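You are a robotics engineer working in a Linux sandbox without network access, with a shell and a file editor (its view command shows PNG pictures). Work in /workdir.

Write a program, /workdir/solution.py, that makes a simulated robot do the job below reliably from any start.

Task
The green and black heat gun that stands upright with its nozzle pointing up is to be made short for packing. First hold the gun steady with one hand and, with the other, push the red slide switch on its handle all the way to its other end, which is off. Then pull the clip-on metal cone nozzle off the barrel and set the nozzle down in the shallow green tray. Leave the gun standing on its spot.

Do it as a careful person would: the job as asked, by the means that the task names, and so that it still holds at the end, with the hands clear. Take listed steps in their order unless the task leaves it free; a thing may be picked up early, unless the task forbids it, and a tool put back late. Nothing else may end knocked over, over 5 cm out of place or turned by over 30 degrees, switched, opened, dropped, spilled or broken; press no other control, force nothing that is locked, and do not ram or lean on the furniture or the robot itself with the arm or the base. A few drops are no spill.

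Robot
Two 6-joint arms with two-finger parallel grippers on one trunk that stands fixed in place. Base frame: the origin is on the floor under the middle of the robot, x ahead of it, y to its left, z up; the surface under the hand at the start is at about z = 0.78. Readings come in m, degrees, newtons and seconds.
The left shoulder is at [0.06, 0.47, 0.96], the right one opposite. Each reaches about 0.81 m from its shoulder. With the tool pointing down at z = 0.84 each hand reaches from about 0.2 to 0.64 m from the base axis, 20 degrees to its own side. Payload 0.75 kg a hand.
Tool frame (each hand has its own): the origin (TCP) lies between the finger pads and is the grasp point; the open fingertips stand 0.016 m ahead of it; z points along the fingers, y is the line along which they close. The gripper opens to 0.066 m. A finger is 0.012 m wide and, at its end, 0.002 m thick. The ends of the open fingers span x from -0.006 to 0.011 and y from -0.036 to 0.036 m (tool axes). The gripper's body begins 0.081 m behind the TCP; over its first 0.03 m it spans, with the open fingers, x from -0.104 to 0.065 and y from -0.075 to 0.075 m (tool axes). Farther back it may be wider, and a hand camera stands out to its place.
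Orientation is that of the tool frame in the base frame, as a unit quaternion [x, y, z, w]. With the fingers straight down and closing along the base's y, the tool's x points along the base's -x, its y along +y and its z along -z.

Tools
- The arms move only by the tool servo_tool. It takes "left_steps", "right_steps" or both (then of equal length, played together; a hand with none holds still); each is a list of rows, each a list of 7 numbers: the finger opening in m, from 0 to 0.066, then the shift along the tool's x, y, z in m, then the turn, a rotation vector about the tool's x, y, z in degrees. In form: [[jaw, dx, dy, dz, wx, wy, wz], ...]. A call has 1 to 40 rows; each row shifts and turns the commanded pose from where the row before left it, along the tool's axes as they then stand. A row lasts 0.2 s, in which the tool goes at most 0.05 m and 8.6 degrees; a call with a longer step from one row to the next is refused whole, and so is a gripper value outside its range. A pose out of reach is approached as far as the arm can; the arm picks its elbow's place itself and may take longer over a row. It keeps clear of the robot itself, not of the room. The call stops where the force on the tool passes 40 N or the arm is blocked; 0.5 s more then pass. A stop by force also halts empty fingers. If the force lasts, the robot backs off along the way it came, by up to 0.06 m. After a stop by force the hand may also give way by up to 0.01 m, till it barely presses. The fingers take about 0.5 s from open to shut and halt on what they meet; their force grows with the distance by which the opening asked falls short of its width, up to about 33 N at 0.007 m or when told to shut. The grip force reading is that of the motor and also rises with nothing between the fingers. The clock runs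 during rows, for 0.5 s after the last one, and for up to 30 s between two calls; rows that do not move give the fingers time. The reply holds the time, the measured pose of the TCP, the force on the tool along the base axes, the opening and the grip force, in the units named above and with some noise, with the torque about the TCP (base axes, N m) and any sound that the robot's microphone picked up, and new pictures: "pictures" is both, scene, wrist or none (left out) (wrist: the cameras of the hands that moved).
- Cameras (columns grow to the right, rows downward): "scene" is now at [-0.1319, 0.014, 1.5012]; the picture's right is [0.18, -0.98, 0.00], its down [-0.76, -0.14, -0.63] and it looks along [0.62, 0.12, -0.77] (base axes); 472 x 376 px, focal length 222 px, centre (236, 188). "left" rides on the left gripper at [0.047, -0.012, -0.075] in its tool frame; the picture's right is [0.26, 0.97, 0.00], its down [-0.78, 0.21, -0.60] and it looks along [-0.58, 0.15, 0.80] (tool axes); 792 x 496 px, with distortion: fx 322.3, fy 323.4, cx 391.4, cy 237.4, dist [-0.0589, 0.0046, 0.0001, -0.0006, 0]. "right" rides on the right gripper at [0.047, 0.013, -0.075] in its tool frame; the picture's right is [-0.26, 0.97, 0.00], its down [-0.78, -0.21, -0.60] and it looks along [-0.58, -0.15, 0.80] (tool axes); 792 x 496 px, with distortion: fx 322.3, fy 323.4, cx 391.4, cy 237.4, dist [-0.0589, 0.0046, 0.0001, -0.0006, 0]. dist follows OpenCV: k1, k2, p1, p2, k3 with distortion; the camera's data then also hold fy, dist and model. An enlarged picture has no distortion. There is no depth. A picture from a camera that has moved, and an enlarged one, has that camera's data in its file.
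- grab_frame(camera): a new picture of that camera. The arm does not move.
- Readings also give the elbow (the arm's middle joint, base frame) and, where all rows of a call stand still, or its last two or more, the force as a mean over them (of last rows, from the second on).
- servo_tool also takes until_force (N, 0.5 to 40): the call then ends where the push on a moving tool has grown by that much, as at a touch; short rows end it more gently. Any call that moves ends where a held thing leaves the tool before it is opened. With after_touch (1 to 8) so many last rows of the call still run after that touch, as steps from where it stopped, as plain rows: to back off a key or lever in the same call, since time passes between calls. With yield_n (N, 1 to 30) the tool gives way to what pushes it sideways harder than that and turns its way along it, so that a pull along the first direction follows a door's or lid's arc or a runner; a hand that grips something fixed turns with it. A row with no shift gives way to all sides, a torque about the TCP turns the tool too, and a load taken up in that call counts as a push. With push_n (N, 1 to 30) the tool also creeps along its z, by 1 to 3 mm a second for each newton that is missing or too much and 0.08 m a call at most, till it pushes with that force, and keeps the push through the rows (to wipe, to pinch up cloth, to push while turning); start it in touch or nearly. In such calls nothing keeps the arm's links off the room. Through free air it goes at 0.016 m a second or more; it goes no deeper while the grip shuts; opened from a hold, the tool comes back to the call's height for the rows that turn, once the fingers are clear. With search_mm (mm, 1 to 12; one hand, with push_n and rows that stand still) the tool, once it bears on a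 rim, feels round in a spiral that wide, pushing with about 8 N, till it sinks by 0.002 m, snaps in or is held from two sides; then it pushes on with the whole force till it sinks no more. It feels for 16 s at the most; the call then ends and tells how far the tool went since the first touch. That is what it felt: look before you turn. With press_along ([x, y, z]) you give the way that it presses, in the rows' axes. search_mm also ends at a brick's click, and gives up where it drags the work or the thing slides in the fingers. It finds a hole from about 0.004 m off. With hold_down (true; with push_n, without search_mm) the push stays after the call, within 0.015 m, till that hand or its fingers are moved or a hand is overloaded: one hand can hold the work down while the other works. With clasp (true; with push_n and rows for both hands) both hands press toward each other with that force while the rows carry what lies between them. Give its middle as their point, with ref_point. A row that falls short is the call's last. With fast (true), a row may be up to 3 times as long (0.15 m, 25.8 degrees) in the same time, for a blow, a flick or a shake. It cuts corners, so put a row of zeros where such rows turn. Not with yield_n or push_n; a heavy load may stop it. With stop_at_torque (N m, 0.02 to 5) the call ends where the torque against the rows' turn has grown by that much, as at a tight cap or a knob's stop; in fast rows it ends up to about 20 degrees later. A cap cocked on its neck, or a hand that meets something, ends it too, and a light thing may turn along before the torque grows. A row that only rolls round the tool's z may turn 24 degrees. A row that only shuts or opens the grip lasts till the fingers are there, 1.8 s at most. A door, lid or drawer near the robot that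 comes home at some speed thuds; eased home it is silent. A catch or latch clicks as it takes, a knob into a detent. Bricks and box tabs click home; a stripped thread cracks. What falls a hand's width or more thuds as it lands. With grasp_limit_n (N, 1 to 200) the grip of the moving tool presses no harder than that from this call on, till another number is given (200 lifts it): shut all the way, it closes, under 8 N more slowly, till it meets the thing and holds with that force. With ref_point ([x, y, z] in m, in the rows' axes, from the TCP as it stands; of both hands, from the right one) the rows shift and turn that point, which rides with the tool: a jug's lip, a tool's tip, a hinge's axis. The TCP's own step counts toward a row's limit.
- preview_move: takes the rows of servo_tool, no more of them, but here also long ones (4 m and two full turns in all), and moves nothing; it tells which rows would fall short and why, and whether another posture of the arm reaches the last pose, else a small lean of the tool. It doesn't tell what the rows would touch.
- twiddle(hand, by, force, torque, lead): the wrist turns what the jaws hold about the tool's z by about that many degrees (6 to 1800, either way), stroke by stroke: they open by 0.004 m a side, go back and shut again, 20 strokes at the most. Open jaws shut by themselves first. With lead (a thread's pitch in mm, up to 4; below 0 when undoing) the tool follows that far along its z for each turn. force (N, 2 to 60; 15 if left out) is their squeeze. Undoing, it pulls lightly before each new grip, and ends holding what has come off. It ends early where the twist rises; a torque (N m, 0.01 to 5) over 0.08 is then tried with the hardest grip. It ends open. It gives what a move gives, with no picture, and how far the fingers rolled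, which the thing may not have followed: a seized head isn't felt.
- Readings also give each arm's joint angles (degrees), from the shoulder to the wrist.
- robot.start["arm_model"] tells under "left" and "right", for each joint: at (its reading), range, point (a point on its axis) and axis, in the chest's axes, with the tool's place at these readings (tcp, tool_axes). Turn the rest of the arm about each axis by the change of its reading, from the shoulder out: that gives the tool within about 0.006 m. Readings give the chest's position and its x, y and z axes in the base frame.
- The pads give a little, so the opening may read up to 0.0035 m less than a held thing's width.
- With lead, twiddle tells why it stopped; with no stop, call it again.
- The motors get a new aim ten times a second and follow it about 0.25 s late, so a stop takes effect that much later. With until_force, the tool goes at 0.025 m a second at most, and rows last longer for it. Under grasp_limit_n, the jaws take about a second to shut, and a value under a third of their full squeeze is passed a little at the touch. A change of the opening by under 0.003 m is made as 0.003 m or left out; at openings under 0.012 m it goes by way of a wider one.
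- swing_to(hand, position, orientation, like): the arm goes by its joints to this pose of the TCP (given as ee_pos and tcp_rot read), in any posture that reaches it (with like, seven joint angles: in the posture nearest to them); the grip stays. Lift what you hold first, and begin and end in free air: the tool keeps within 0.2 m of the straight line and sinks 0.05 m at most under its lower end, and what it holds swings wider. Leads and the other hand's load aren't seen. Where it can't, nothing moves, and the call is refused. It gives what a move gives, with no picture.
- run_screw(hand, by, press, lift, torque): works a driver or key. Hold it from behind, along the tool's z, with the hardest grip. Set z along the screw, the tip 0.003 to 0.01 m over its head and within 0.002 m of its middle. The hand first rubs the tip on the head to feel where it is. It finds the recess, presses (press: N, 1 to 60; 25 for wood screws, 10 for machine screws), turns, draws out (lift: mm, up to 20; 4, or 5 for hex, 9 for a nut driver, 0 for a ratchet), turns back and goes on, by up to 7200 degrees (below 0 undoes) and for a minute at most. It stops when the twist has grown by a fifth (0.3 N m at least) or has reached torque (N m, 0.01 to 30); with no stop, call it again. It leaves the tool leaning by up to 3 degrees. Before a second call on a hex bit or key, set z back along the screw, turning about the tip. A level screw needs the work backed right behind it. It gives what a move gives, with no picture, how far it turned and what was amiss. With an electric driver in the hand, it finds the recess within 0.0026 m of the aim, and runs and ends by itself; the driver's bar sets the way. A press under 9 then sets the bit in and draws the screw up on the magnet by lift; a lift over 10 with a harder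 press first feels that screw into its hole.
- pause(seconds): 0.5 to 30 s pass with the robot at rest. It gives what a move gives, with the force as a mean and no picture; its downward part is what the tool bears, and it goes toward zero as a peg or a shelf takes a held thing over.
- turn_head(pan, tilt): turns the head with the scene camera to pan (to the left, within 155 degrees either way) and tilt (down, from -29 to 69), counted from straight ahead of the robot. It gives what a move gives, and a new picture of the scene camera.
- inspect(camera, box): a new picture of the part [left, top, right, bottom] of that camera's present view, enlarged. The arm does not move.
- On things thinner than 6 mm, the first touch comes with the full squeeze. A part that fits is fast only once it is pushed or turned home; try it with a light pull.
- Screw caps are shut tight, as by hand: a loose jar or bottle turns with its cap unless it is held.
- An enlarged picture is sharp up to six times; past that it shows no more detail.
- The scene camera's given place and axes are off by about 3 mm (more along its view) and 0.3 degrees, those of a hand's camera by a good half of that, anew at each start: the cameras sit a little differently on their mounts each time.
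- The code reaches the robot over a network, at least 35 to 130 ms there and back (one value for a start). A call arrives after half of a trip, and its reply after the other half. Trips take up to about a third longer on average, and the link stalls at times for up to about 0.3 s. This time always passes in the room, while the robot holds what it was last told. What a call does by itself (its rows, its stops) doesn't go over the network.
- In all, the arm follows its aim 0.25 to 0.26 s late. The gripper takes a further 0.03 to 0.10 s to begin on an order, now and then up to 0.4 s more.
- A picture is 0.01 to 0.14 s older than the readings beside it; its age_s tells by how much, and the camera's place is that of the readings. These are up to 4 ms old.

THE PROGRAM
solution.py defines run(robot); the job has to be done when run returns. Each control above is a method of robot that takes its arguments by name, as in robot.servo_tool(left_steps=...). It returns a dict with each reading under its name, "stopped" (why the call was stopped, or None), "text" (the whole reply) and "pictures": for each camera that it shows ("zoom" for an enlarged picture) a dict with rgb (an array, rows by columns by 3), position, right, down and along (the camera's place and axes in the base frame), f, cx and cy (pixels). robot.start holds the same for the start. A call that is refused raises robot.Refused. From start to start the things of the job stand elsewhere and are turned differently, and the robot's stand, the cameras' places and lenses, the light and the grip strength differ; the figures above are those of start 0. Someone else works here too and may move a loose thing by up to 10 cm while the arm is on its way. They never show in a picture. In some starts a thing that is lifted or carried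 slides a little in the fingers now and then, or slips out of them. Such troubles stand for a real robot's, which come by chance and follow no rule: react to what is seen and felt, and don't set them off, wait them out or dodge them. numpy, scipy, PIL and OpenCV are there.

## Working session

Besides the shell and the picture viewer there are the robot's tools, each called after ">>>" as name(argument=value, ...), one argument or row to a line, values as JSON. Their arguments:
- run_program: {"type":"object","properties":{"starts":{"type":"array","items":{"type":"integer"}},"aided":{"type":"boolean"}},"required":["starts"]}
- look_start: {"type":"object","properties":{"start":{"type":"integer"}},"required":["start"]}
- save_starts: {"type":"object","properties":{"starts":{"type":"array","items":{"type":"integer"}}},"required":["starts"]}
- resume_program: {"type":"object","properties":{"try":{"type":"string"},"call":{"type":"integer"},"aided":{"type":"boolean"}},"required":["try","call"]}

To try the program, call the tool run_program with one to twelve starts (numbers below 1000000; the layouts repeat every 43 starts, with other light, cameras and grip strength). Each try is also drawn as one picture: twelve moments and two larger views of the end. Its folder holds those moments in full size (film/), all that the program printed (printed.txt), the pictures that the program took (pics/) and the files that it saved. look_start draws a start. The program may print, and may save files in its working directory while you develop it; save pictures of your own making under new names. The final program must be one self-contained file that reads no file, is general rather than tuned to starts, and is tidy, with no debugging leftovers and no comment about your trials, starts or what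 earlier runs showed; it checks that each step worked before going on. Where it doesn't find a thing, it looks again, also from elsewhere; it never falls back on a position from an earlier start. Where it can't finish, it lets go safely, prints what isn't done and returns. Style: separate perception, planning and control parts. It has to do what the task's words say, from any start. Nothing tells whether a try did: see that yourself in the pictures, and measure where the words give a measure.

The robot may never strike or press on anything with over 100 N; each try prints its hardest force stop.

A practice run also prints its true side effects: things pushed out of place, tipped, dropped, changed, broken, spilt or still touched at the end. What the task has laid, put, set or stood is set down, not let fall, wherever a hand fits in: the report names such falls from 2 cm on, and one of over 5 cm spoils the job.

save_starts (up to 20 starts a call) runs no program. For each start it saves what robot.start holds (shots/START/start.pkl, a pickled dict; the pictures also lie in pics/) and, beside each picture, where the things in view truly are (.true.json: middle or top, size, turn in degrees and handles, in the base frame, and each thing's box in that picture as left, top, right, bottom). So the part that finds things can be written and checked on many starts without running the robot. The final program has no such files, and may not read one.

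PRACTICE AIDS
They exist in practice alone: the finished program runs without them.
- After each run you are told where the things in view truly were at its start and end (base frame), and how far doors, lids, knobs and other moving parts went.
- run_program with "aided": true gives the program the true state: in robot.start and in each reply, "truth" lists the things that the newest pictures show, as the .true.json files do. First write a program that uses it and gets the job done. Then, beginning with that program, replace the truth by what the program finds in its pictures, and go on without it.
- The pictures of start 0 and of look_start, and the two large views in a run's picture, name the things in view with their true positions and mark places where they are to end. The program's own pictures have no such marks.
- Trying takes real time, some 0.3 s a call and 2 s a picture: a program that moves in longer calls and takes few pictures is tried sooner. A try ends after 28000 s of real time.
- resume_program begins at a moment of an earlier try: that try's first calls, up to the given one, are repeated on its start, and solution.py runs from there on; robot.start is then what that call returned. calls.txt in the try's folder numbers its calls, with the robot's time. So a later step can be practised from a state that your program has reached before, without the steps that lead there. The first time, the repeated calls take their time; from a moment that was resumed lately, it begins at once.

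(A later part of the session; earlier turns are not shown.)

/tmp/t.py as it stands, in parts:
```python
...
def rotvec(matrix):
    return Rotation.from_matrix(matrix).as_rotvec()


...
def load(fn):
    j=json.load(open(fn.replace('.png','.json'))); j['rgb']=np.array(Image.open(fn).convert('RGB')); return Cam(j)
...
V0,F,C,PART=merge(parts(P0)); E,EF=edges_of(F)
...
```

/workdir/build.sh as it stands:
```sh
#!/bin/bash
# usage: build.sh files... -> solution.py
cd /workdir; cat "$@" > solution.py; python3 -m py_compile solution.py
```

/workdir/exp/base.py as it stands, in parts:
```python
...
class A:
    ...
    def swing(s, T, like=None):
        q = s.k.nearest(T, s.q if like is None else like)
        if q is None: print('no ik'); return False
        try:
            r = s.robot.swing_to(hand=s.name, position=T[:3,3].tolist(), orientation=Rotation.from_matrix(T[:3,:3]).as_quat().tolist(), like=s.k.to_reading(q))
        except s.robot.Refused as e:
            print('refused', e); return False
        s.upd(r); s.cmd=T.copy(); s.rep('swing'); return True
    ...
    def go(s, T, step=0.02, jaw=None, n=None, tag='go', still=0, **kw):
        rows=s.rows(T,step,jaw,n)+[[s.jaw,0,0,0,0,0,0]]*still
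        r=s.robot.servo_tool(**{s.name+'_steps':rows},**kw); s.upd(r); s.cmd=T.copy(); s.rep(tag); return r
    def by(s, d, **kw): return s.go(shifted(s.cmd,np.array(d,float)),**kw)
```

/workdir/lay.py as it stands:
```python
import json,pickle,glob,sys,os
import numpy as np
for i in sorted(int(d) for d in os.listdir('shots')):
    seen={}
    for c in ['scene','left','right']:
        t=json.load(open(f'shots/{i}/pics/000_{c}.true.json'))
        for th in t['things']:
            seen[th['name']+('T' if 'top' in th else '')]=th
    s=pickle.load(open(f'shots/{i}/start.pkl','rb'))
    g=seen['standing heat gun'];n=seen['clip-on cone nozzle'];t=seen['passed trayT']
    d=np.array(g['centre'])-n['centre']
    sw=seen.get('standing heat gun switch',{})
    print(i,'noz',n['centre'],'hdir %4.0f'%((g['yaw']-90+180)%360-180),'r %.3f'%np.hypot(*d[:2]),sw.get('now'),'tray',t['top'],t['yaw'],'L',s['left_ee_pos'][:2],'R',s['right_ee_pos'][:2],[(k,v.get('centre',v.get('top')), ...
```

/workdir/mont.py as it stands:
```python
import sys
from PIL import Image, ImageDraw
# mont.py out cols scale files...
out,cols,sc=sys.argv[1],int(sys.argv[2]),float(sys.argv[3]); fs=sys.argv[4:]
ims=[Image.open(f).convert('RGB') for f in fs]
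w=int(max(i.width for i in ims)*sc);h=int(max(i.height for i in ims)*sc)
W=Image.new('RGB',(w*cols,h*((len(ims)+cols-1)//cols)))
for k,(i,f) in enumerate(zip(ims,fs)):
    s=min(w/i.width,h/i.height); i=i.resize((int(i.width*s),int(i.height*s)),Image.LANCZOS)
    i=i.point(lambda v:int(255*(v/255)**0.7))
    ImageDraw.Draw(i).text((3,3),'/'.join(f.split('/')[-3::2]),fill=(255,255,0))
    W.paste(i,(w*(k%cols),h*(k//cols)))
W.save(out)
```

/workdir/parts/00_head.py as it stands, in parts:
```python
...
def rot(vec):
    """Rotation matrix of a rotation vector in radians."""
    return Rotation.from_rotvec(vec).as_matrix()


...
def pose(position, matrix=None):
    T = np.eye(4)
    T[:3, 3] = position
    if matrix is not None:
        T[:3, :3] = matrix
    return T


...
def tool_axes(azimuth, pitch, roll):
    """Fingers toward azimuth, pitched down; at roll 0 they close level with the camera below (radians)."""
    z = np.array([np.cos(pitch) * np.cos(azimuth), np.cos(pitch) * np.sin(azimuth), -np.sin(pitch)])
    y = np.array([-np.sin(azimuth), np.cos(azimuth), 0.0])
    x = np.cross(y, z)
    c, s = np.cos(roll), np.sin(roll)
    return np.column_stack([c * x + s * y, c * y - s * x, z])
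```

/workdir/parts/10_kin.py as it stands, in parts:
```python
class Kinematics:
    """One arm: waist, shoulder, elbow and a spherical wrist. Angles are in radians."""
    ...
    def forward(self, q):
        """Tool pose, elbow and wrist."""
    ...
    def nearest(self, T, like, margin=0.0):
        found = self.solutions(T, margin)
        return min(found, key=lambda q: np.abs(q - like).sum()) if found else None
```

View /workdir/m1.png

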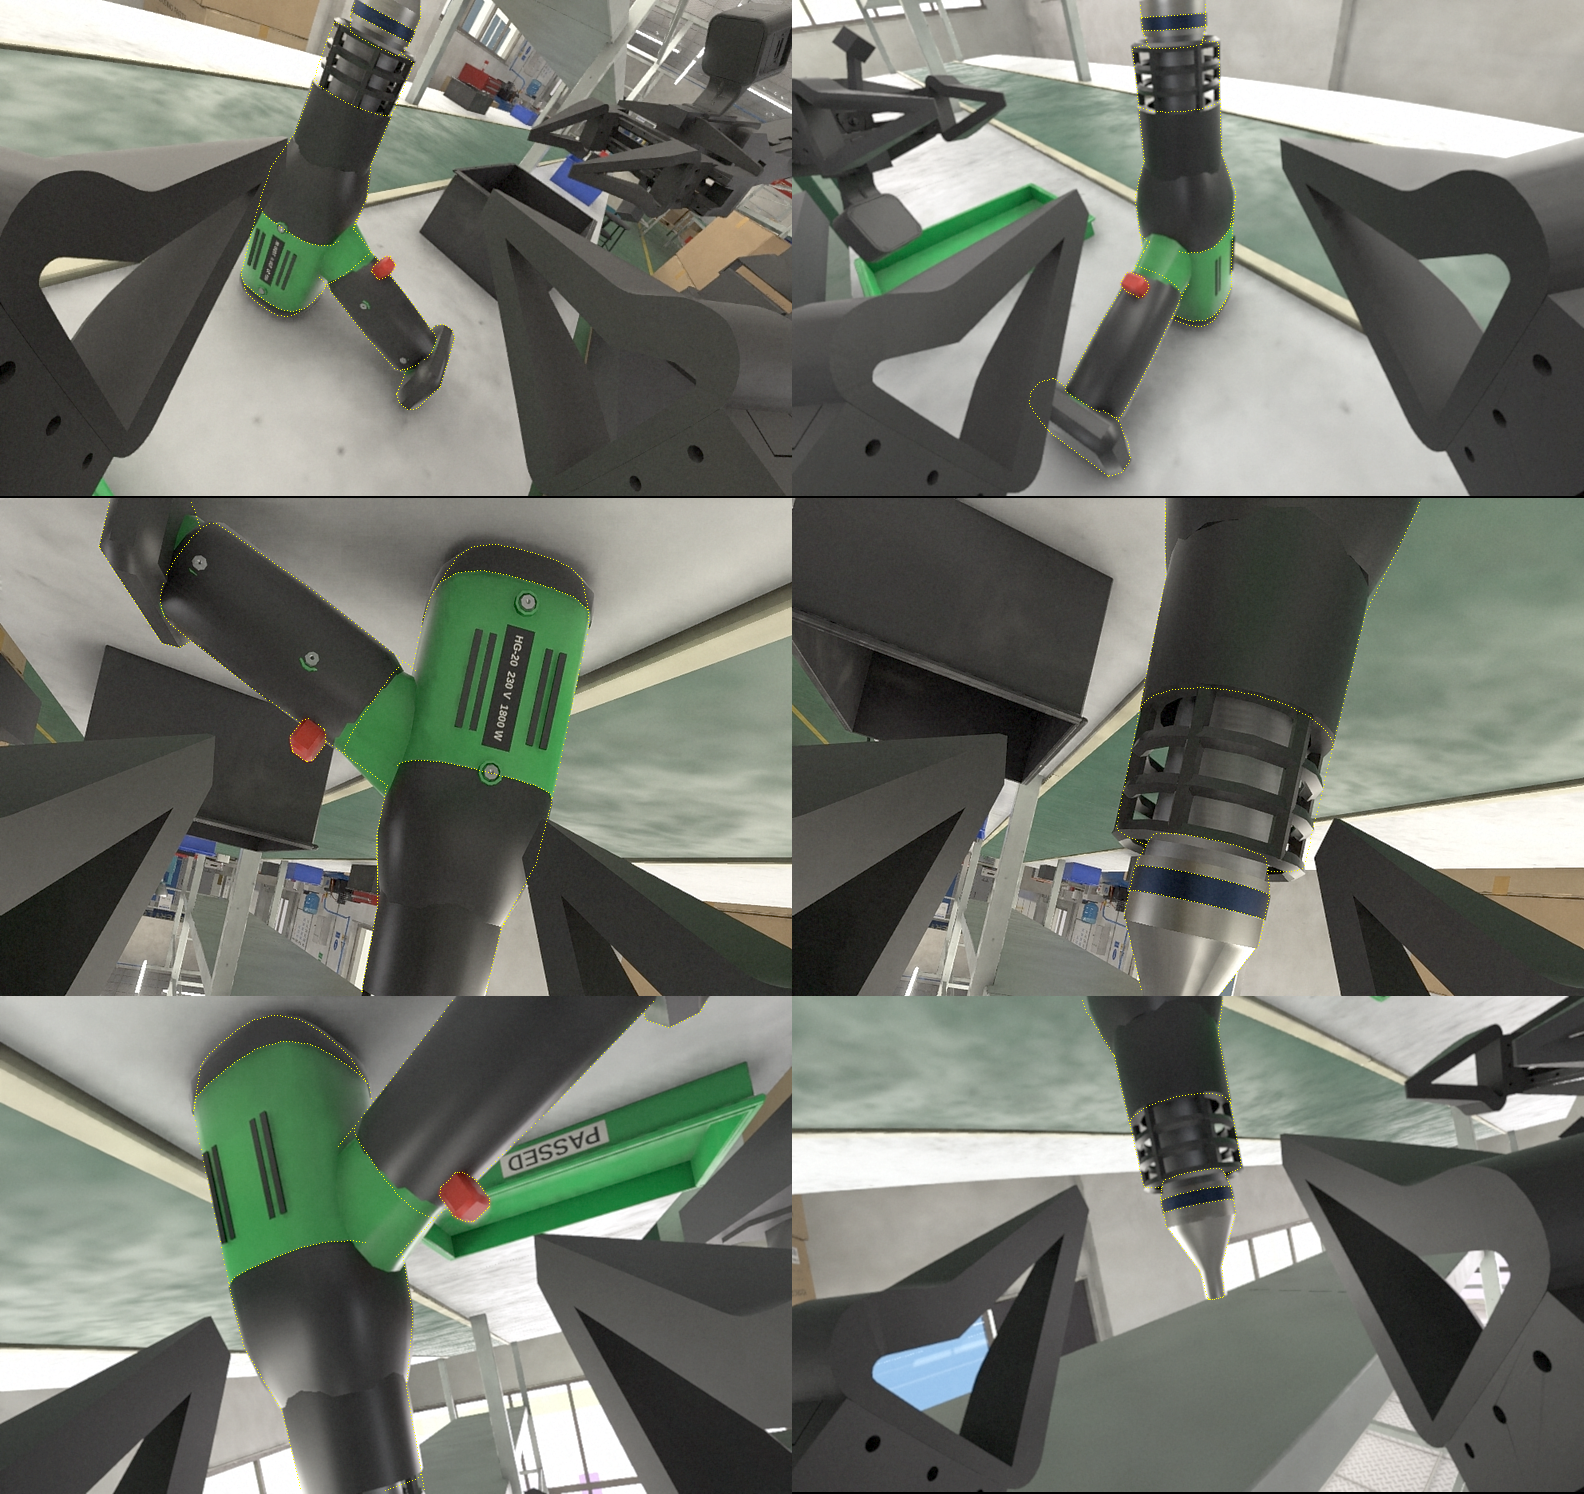

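```bash
cd /workdir
cat > exp/e3.py <<'E'
def run(robot):
    L,R=A(robot,'left'),A(robot,'right'); rng=np.random.default_rng(0); log=[]
    R.swing(pose([0.3,-0.47,1.16],R.T[:3,:3]))
    a=L
    for p,az,pi in (([0.40,0.10,1.14],-47,20),([0.36,-0.12,1.16],-63,10),([0.36,0.25,0.98],-36,65)):
        T0=pose(p,tool_axes(np.radians(az),np.radians(pi),0))
        if not a.swing(T0): continue
        def rec(kind): log.append((kind,a.k.nearest(a.cmd,a.q),a.q.copy(),a.T.copy(),a.cmd.copy(),a.F.copy(),a.r[a.name+'_ft_torque']))
        rec('swing')
        for i in range(22):
            s=[0.02,0.004][i%2]
            base=T0 if i%2==0 else a.cmd
            T=pose(base[:3,3]+rng.uniform(-s,s,3),rot(rng.uniform(-s,s,3)*4)@base[:3,:3])
            if a.k.nearest(T,a.q) is None: continue
            a.go(T,step=0.01); rec('go')
            if i%7==0: a.by([0,0,0],n=5); rec('still')
    pickle.dump(log,open('log.pkl','wb'))
E
./build.sh parts/00_head.py parts/10_kin.py exp/base.py exp/e3.py; sed -i 's/^    def rep(s, tag=.*/    def rep(s, tag=""):\n        return/' solution.py
```

```text
(no output)
```

>>> run_program(
  starts=[8,12],
  aided=true,
)

```text
start 8: the program ran to its end; ended at 92 s after 82 calls; force stops 0; side effects: none; picture: runs/006_start8/film.png
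truly, at the start (base frame, m): standing heat gun middle [0.327, -0.29, 0.906], turned -160.0 degrees; standing heat gun switch middle [0.324, -0.28, 0.868], slid to 0.016 (shut 0.0, open 0.016); clip-on cone nozzle middle [0.35, -0.351, 1.046], turned -160.0 degrees; passed tray top [0.371, -0.007, 0.784], turned 142.0 degrees; parts tray middle [0.39, -0.663, 0.84], turned 89.0 degrees
truly, at the end (base frame, m): standing heat gun middle [0.327, -0.29, 0.906], turned -160.0 degrees; standing heat gun switch middle [0.324, -0.28, 0.868], slid to 0.016 (shut 0.0, open 0.016); clip-on cone nozzle middle [0.35, -0.351, 1.046], turned -160.0 degrees; passed tray top [0.371, -0.007, 0.784], turned 142.0 degrees; passed tray middle [0.371, -0.007, 0.795], turned 142.0 degrees; parts tray middle [0.39, -0.663, 0.84], turned 89.0 degrees
truly, parts that move: standing heat gun switch slides from 0 (shut) to 16 (open) mm: 16 at the start, 16 to 16 on the way, 16 at the end

start 12: the program ran to its end; ended at 92 s after 82 calls; force stops 0; side effects: none; picture: runs/006_start12/film.png
truly, at the start (base frame, m): standing heat gun middle [0.395, -0.225, 0.906], turned -176.0 degrees; standing heat gun switch middle [0.395, -0.214, 0.868], slid to 0.016 (shut 0.0, open 0.016); clip-on cone nozzle middle [0.4, -0.29, 1.046], turned -176.0 degrees; passed tray top [0.423, 0.177, 0.784], turned -83.0 degrees; parts tray middle [0.39, -0.611, 0.84], turned 89.0 degrees
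truly, at the end (base frame, m): standing heat gun middle [0.395, -0.225, 0.906], turned -176.0 degrees; standing heat gun switch middle [0.395, -0.214, 0.868], slid to 0.016 (shut 0.0, open 0.016); clip-on cone nozzle middle [0.4, -0.29, 1.046], turned -176.0 degrees; passed tray top [0.423, 0.177, 0.784], turned -83.0 degrees; passed tray middle [0.423, 0.177, 0.795], turned -83.0 degrees; parts tray middle [0.39, -0.611, 0.84], turned 89.0 degrees
truly, parts that move: standing heat gun switch slides from 0 (shut) to 16 (open) mm: 16 at the start, 16 to 16 on the way, 16 at the end
```

```bash
cd /workdir; python3 - <<'E'
import pickle,numpy as np
np.set_printoptions(precision=2,suppress=True,linewidth=170,floatmode='fixed')
log=pickle.load(open('runs/006_start8/log.pkl','rb'))
pq=None
for k,qc,q,T,C,F,tq in log[:56]:
    if pq is not None: print(k[:2],'dcmd',np.degrees(qc-pc),'dq',np.degrees(q-pq),'err',np.degrees(q-qc))
    pq,pc=q,qc
E
```

```text
go dcmd [  1.53   2.68   1.43 -42.31  -3.61  48.80] dq [  1.40   2.70   1.40 -39.10  -3.80  45.90] err [-0.29  0.13 -0.00  3.02  0.24 -2.89]
st dcmd [0.00 0.00 0.00 0.00 0.00 0.00] dq [ 0.10  0.00  0.10 -0.40 -0.10  0.30] err [-0.19  0.13  0.10  2.62  0.14 -2.59]
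go dcmd [ -0.84  -0.15  -0.54  22.99   0.43 -23.64] dq [ -0.30   0.00   0.00  17.80   0.60 -18.70] err [ 0.35  0.28  0.64 -2.57  0.31  2.34]
go dcmd [ -1.05   1.51  -7.18  27.74   5.48 -29.24] dq [ -1.30   1.30  -6.80  30.80   5.10 -32.50] err [ 0.10  0.07  1.02  0.50 -0.07 -0.91]
go dcmd [ 0.28 -0.04  0.97 -1.05 -1.25  1.86] dq [ 0.10  0.10  0.10 -1.60 -0.70  2.80] err [-0.08  0.21  0.15 -0.05  0.48  0.03]
go dcmd [  1.20  -2.52  -2.84 -13.72  10.30   7.38] dq [  1.20  -0.80  -2.00 -13.40   9.50   6.90] err [-0.08  1.93  0.98  0.26 -0.31 -0.46]
go dcmd [-0.23  0.42 -0.09  1.20 -0.08 -1.58] dq [ 0.00  0.00 -0.20 -0.20  0.20  0.10] err [ 0.15  1.51  0.88 -1.14 -0.03  1.22]
go dcmd [ -4.12  -4.62   8.06  30.28  -8.04 -28.57] dq [ -4.20  -4.30   7.10  30.90  -7.20 -29.60] err [ 0.07  1.84 -0.08 -0.52  0.81  0.20]
go dcmd [ 0.40  0.30 -0.27 -4.19 -0.13  3.50] dq [ 0.20 -0.10  0.10 -4.00 -0.30  3.70] err [-0.14  1.44  0.29 -0.33  0.64  0.39]
st dcmd [0.00 0.00 0.00 0.00 0.00 0.00] dq [ 0.00  0.00  0.00 -0.20  0.00  0.10] err [-0.14  1.44  0.29 -0.53  0.64  0.49]
go dcmd [ -0.07  -1.62   2.15  14.75   1.85 -11.91] dq [  0.10  -1.30   2.10  14.40   0.80 -11.80] err [ 0.03  1.76  0.24 -0.88 -0.42  0.60]
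go dcmd [ 0.22  0.27 -0.28  0.72  0.29 -1.58] dq [ 0.10 -0.10  0.00  1.00  0.60 -1.60] err [-0.09  1.39  0.52 -0.60 -0.11  0.58]
go dcmd [  5.94   5.70   0.18 -82.63  -6.73  80.85] dq [  5.80   4.40  -0.10 -80.10  -6.20  78.60] err [-0.22  0.09  0.24  1.93  0.42 -1.67]
go dcmd [ 0.27 -0.71  1.21 -8.37  0.16  9.33] dq [ 0.10  0.00  0.90 -7.30 -0.20  7.80] err [-0.39  0.80 -0.07  2.99  0.06 -3.20]
go dcmd [ -3.00  -3.87  -0.23  30.84   2.95 -28.87] dq [ -2.70  -2.80   0.20  30.10   2.80 -28.10] err [-0.09  1.86  0.35  2.26 -0.09 -2.42]
go dcmd [-0.15  0.45 -0.89 -0.39  0.58  0.51] dq [ 0.00  0.00 -0.50 -2.80  0.60  3.30] err [ 0.06  1.41  0.74 -0.15 -0.07  0.37]
go dcmd [ 1.37  0.38 -1.61 -0.59  1.45 -6.29] dq [ 1.20  0.00 -1.80  0.00  1.90 -7.10] err [-0.11  1.04  0.55  0.43  0.38 -0.44]
st dcmd [0.00 0.00 0.00 0.00 0.00 0.00] dq [ 0.00  0.00 -0.10  0.00  0.10  0.00] err [-0.11  1.04  0.45  0.43  0.48 -0.44]
go dcmd [-0.49  0.21 -0.16  1.18  1.06 -0.92] dq [-0.10  0.00  0.00  1.10  0.80 -0.90] err [ 0.27  0.83  0.61  0.35  0.22 -0.42]
go dcmd [ -2.77  -2.91   0.40  36.07   1.71 -35.24] dq [ -2.70  -2.00   0.00  33.50   1.60 -33.20] err [ 0.34  1.74  0.20 -2.22  0.11  1.62]
go dcmd [-0.27 -0.12  0.49 -1.81 -0.46  1.81] dq [-0.60 -0.10  0.10  0.20  0.10  0.50] err [ 0.01  1.76 -0.19 -0.22  0.67  0.31]
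go dcmd [ -0.62   0.90   3.45  41.01  -5.19 -35.50] dq [ -0.50   0.00   3.50  40.10  -5.30 -35.20] err [ 0.13  0.85 -0.14 -1.13  0.55  0.61]
go dcmd [-1.01  0.22 -0.71  5.66  1.76 -5.11] dq [-0.80 -0.10  0.00  6.00  0.70 -5.10] err [ 0.34  0.54  0.57 -0.79 -0.51  0.63]
go dcmd [  3.59   2.43  -5.34 -49.45  -0.72  43.95] dq [  3.00   2.00  -5.20 -47.70   0.30  42.30] err [-0.25  0.11  0.71  0.96  0.51 -1.03]
go dcmd [-0.17  0.75 -0.09  1.41 -0.83 -1.06] dq [ 0.00  0.70 -0.10 -0.10 -0.70  0.20] err [-0.08  0.06  0.70 -0.55  0.64  0.23]
st dcmd [0.00 0.00 0.00 0.00 0.00 0.00] dq [ 0.00  0.10 -0.10  0.10 -0.10  0.00] err [-0.08  0.16  0.60 -0.45  0.54  0.23]
sw dcmd [ 15.38  29.41 -33.90  -6.01  -4.32   8.00] dq [ 15.40  29.40 -33.50  -7.10  -4.10   9.30] err [-0.06  0.15  1.00 -1.54  0.75  1.53]
go dcmd [-1.22  0.95 -0.28  5.92 -0.02 -3.00] dq [-1.00  1.10 -0.40  5.60 -0.50 -3.10] err [ 0.17  0.29  0.88 -1.86  0.27  1.43]
st dcmd [0.00 0.00 0.00 0.00 0.00 0.00] dq [ 0.00  0.00  0.00  0.50  0.00 -0.30] err [ 0.17  0.29  0.88 -1.36  0.27  1.13]
go dcmd [-0.64  0.61 -1.34 10.06  1.41 -9.75] dq [ -0.70   0.60  -1.30  10.50   1.20 -10.30] err [ 0.11  0.28  0.92 -0.92  0.07  0.58]
go dcmd [  2.83  -4.31   7.88 -59.70  -0.88  55.09] dq [  2.50  -2.00   6.80 -57.00  -0.70  53.40] err [-0.22  2.58 -0.16  1.78  0.25 -1.11]
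go dcmd [  0.72  -0.02   0.66 -10.66   0.51  10.39] dq [  0.70  -0.10   1.10 -12.90   0.00  12.20] err [-0.24  2.50  0.28 -0.47 -0.26  0.70]
go dcmd [ -3.06   7.07 -13.84  80.94  -2.02 -78.60] dq [ -2.50   4.90 -13.50  74.90  -1.50 -73.00] err [ 0.33  0.34  0.62 -6.50  0.26  6.30]
go dcmd [ 0.08 -0.84  1.26 -4.45 -1.15  4.28] dq [-0.20  0.00  0.40  3.10 -0.60 -2.90] err [ 0.05  1.17 -0.24  1.05  0.82 -0.88]
go dcmd [-1.26 -1.47  1.53  0.67  8.56 -5.41] dq [-1.10  0.00  1.80 -1.60  7.60 -3.60] err [ 0.20  2.64  0.04 -1.22 -0.14  0.93]
go dcmd [-0.31 -0.00 -0.96 -3.42  1.90  3.79] dq [-0.30  0.00 -0.20 -2.50  2.10  2.90] err [ 0.21  2.64  0.80 -0.30  0.06  0.04]
st dcmd [0.00 0.00 0.00 0.00 0.00 0.00] dq [-0.10  0.00 -0.10 -0.10  0.00  0.00] err [ 0.11  2.64  0.70 -0.40  0.06  0.04]
go dcmd [ 0.57  1.97  0.07 12.02 -3.48 -7.79] dq [ 0.20 -0.10  0.00 12.20 -3.00 -7.80] err [-0.25  0.57  0.63 -0.22  0.53  0.04]
go dcmd [-0.04 -0.76  1.19  0.88 -0.52 -1.46] dq [ 0.10  0.00  0.70  2.10 -0.60 -2.50] err [-0.12  1.33  0.14  1.00  0.45 -1.00]
go dcmd [  4.44  -0.03  -3.83 -63.31   0.10  59.55] dq [  4.40   0.20  -3.00 -63.00  -0.40  59.50] err [-0.16  1.56  0.96  1.31 -0.05 -1.05]
go dcmd [-0.71  0.15  0.27  4.84 -1.31 -4.37] dq [-0.40 -0.10 -0.20  4.40 -0.30 -4.30] err [ 0.15  1.31  0.50  0.87  0.97 -0.98]
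go dcmd [ -1.12  -4.24   7.55 -10.19  -5.03  15.73] dq [-1.20 -3.00  7.00 -6.50 -5.40 12.00] err [ 0.07  2.56 -0.06  4.56  0.59 -4.72]
go dcmd [ 0.30 -0.03  0.71 -9.66 -0.38  8.82] dq [ 0.00 -0.10  0.90 -5.80 -0.70  5.10] err [-0.23  2.49  0.13  8.42  0.28 -8.44]
go dcmd [ -3.71   3.48 -10.51  69.09  14.63 -68.52] dq [ 0.00  0.00  0.10  3.20  0.00 -3.30] err [  3.48  -0.99  10.73 -57.48 -14.35  56.78]
st dcmd [0.00 0.00 0.00 0.00 0.00 0.00] dq [ 0.00 -0.10  0.00  0.20  0.00 -0.10] err [  3.48  -1.09  10.73 -57.28 -14.35  56.68]
go dcmd [ 0.32  0.46 -1.45 -0.63  1.22  0.54] dq [  0.20   0.00  -0.90  11.10   0.90 -11.70] err [  3.36  -1.56  11.28 -45.55 -14.67  44.44]
go dcmd [  3.55  -0.96   6.46 -44.56 -10.55  43.42] dq [  0.20   0.00  -0.10 -10.70   0.10  11.50] err [  0.01  -0.59   4.72 -11.69  -4.03  12.52]
go dcmd [ 0.71 -0.32  0.66 -8.67  0.88  8.56] dq [ 0.70  0.00  0.10 -9.90  0.90  9.80] err [ -0.00  -0.27   4.17 -12.93  -4.01  13.75]
go dcmd [ -0.87  -6.44   8.07  23.31  -2.01 -20.97] dq [ -0.40  -6.10   8.20  28.80  -2.40 -27.60] err [ 0.47  0.07  4.29 -7.44 -4.40  7.12]
go dcmd [-0.43 -0.40  0.97  4.84 -0.19 -5.41] dq [ -0.40  -0.30   0.80   9.90  -0.40 -10.30] err [ 0.50  0.17  4.12 -2.38 -4.61  2.23]
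go dcmd [ -4.79   5.42  -5.96  54.12   4.02 -54.02] dq [-0.20 -0.10  0.10  9.80 -0.20 -9.80] err [  5.09  -5.35  10.18 -46.71  -8.83  46.45]
go dcmd [-0.58 -0.20 -0.09  2.71  1.07 -2.19] dq [ -0.70  -0.10   0.10  22.30   1.10 -22.30] err [  4.98  -5.25  10.37 -27.11  -8.81  26.34]
st dcmd [0.00 0.00 0.00 0.00 0.00 0.00] dq [-0.10  0.00  0.00  3.10  0.20 -2.20] err [  4.88  -5.25  10.37 -24.01  -8.61  24.14]
sw dcmd [-21.51 -31.75  48.83 -53.80  32.03  51.16] dq [-26.20 -24.80  38.30 -29.30  40.40  26.60] err [ 0.18  1.69 -0.16  0.49 -0.23 -0.42]
go dcmd [ -1.76  -1.76   2.37   7.48  -2.95 -10.22] dq [-1.50 -1.90  2.40  5.90 -2.40 -8.80] err [ 0.44  1.55 -0.13 -1.08  0.32  1.00]
```

```bash
cd /workdir; cat > exp/t5.py <<'E'
import pickle
np.set_printoptions(precision=2,suppress=True,linewidth=170,floatmode='fixed')
s=pickle.load(open('shots/8/start.pkl','rb')); k=Kinematics(s['arm_model']['left'],np.array(s['chest position']))
def jac(q):
    T=k.forward(q)[0]; J=np.zeros((6,6))
    for j in range(6):
        T2=k.forward(q+np.eye(6)[j]*1e-6)[0]; J[:3,j]=(T2[:3,3]-T[:3,3])/1e-6; J[3:,j]=rotvec(T2[:3,:3]@T[:3,:3].T)/1e-6
    return J
for st in (8,12):
    log=pickle.load(open(f'runs/006_start{st}/log.pkl','rb')); R=[]
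    pq=None
    for i,(kind,qc,q,T,C,F,tq) in enumerate(log):
        e=np.degrees(q-qc)
        if pq is not None and np.abs(e[[0,2,4]]).max()<1.5 and e[1]>-0.2:
            Tt,el,wr=k.forward(q); h=lambda p:np.hypot(*(p-k.shoulder)[:2])
            R.append(np.r_[e,jac(q).T@np.r_[F,tq],np.degrees(q-pq),h(el),h(wr),h(Tt[:3,3]),np.degrees(q[4])])
        pq=q
    R=np.array(R)
    for j in range(6):
        m=np.abs(R[:,21])>(25 if j in(3,5) else 0)
        A=np.c_[R[m,j],np.ones(m.sum())] if j not in(1,2,4) else np.c_[R[m,j],np.ones(m.sum()),R[m,19]]
        c,*_=np.linalg.lstsq(A,R[m,6+j],rcond=None); print('joint',j+1,'tau=',c,'res',np.std(A@c-R[m,6+j]).round(3),end=' | ')
        for sg in (1,-1):
            for seg in (R[:,19]<0.35,(R[:,19]>0.35)&(R[:,19]<0.5),R[:,19]>0.5):
                mm=m&(sg*R[:,12+j]>0.25)&seg
                print('%+d: %.2f±%.2f'%(sg,R[mm,j].mean(),R[mm,j].std()) if mm.any() else '-',end='  ')
        print()
    m=R[:,13]<-0.25; print(R[m][:,[1,7,18,19,20]].T)
E
cat parts/00_head.py parts/10_kin.py exp/t5.py > /tmp/t.py; python3 /tmp/t.py
```

```text
joint 1 tau= [0.53 0.25] res 1.033 | +1: -0.19±0.06  +1: -0.17±0.07  -  -1: 0.19±0.15  -1: 0.18±0.08  -  
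joint 2 tau= [ 1.78 -0.82 -0.23] res 1.263 | +1: 0.01±0.11  +1: 0.26±0.07  -  -1: 1.63±0.17  -1: 2.57±0.01  -  
joint 3 tau= [ 6.10 -2.42  1.41] res 1.223 | +1: -0.04±0.11  +1: 0.02±0.17  -  -1: 0.84±0.15  -1: 0.88±0.14  -  
joint 4 tau= [-0.07 -0.01] res 0.141 | +1: -0.43±0.37  -  -  -1: 0.24±0.15  -  -  
joint 5 tau= [-0.47 -1.06  3.62] res 1.232 | +1: -0.10±0.30  +1: -0.01±0.10  -  -1: 0.52±0.18  -1: 0.47±0.29  -  
joint 6 tau= [-0.04 -0.01] res 0.054 | +1: -0.25±0.16  -  -  -1: 0.20±0.47  -  -  
[[ 1.93  1.84  1.76  1.86  1.74  2.58  2.56  1.69  1.55  1.43  1.61  1.52  1.50  1.43  1.39]
 [ 4.53  0.80  1.35  2.61  2.04  4.12  5.00  0.30 -0.14  2.87  0.42  0.28  2.79  2.99 -0.07]
 [ 0.04  0.02  0.01  0.02  0.01  0.17  0.17  0.02  0.01  0.02  0.02  0.02  0.01  0.01  0.01]
 [ 0.34  0.31  0.30  0.31  0.30  0.46  0.47  0.29  0.28  0.30  0.29  0.29  0.27  0.27  0.27]
 [ 0.51  0.50  0.49  0.49  0.48  0.65  0.67  0.37  0.37  0.38  0.38  0.38  0.35  0.35  0.36]]
joint 1 tau= [1.76 0.13] res 1.095 | +1: -0.22±0.12  +1: -0.16±0.07  -  -1: 0.14±0.12  -1: 0.17±0.05  -  
joint 2 tau= [ 1.84 -0.76 -0.87] res 1.231 | +1: -0.01±0.09  +1: 0.23±0.06  -  -1: 1.71±0.19  -1: 2.74±0.03  -  
joint 3 tau= [ 5.50 -2.84  2.67] res 1.083 | +1: -0.04±0.14  +1: -0.05±0.06  -  -1: 0.89±0.11  -1: 0.91±0.11  -  
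joint 4 tau= [-0.07  0.05] res 0.152 | +1: -0.21±0.33  -  -  -1: 0.36±0.18  -  -  
joint 5 tau= [-1.40 -1.20  4.00] res 1.144 | +1: -0.17±0.21  +1: -0.06±0.16  -  -1: 0.39±0.24  -1: 0.37±0.17  -  
joint 6 tau= [-0.02  0.00] res 0.034 | +1: -0.54±0.17  -  -  -1: 0.15±0.35  -  -  
[[ 1.95  1.96  1.99  1.89  1.86  2.70  2.77  1.73  1.69  1.56  1.65  1.56  1.43  1.46  1.53]
 [ 4.36  1.20  1.22  3.06  3.00  4.91  5.04  0.64 -0.27  2.80  0.24  0.56  2.62  2.88  0.12]
 [ 0.04  0.02  0.01  0.02  0.01  0.17  0.17  0.02  0.01  0.02  0.02  0.02  0.01  0.01  0.01]
 [ 0.34  0.31  0.30  0.31  0.30  0.46  0.47  0.29  0.28  0.30  0.29  0.29  0.27  0.27  0.27]
 [ 0.51  0.50  0.49  0.49  0.48  0.65  0.67  0.37  0.37  0.38  0.38  0.38  0.35  0.35  0.36]]
```

```bash
cd /workdir; sed -i 's/jac(q).T@np.r_\[F,tq\]/np.r_[jac(q)[:3,:3].T@F,jac(q)[3:,3:].T@tq]/; s/^    m=R\[:,13\].*//' exp/t5.py; cat >> exp/t5.py <<'E'
    if st==8: print(R[:26][:,[0,6,1,7,2,8]].T)
E
cat parts/00_head.py parts/10_kin.py exp/t5.py > /tmp/t.py; python3 /tmp/t.py | cut -c1-200 | sed 's/|.*//'
```

```text
joint 1 tau= [0.47 0.27] res 1.099 
joint 2 tau= [ 1.86 -0.59 -1.11] res 1.48 
joint 3 tau= [ 6.56 -2.27  0.42] res 1.307 
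joint 4 tau= [ 0.12 -0.00] res 0.063 
joint 5 tau= [ 0.74 -0.18  0.10] res 0.254 
joint 6 tau= [-0.04 -0.01] res 0.054 
[[-0.29 -0.19  0.35  0.10 -0.08 -0.08  0.15  0.07 -0.14 -0.14  0.03 -0.09 -0.22 -0.39 -0.09  0.06 -0.11 -0.11  0.27  0.34  0.01  0.13  0.34 -0.25 -0.08 -0.08]
 [ 1.25  0.84 -0.54  0.80 -0.17 -1.06  0.29 -0.48 -0.35 -0.22  0.51  0.50  0.39  1.00  0.48 -1.84 -0.84 -0.20 -0.06  0.53  0.14 -0.44  1.48 -0.39  0.41  0.45]
 [ 0.13  0.13  0.28  0.07  0.21  1.93  1.51  1.84  1.44  1.44  1.76  1.39  0.09  0.80  1.86  1.41  1.04  1.04  0.83  1.74  1.76  0.85  0.54  0.11  0.06  0.16]
 [-2.08 -2.47  0.43  0.77 -3.32  4.87  2.48  0.40  0.82  1.27  1.70  2.07 -1.99  0.04  2.98  3.29  2.80  2.32  1.80  2.44  0.66 -0.90  0.18 -0.71 -0.57 -1.31]
 [-0.00  0.10  0.64  1.02  0.15  0.98  0.88 -0.08  0.29  0.29  0.24  0.52  0.24 -0.07  0.35  0.74  0.55  0.45  0.61  0.20 -0.19 -0.14  0.57  0.71  0.70  0.60]
 [-2.17 -2.19  2.70  4.26 -3.29  3.93  1.26 -3.92 -0.16 -0.23 -2.61  0.22 -0.53 -1.87  0.62  3.56  4.02  3.70  2.65 -0.67 -3.11 -2.93  1.02  2.48  2.52  1.47]]
joint 1 tau= [1.86 0.12] res 1.153 
joint 2 tau= [ 1.91 -0.58 -1.54] res 1.45 
joint 3 tau= [ 5.87 -2.75  2.00] res 1.227 
joint 4 tau= [0.09 0.00] res 0.049 
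joint 5 tau= [ 0.91 -0.05 -0.26] res 0.22 
joint 6 tau= [-0.02  0.00] res 0.034 
```

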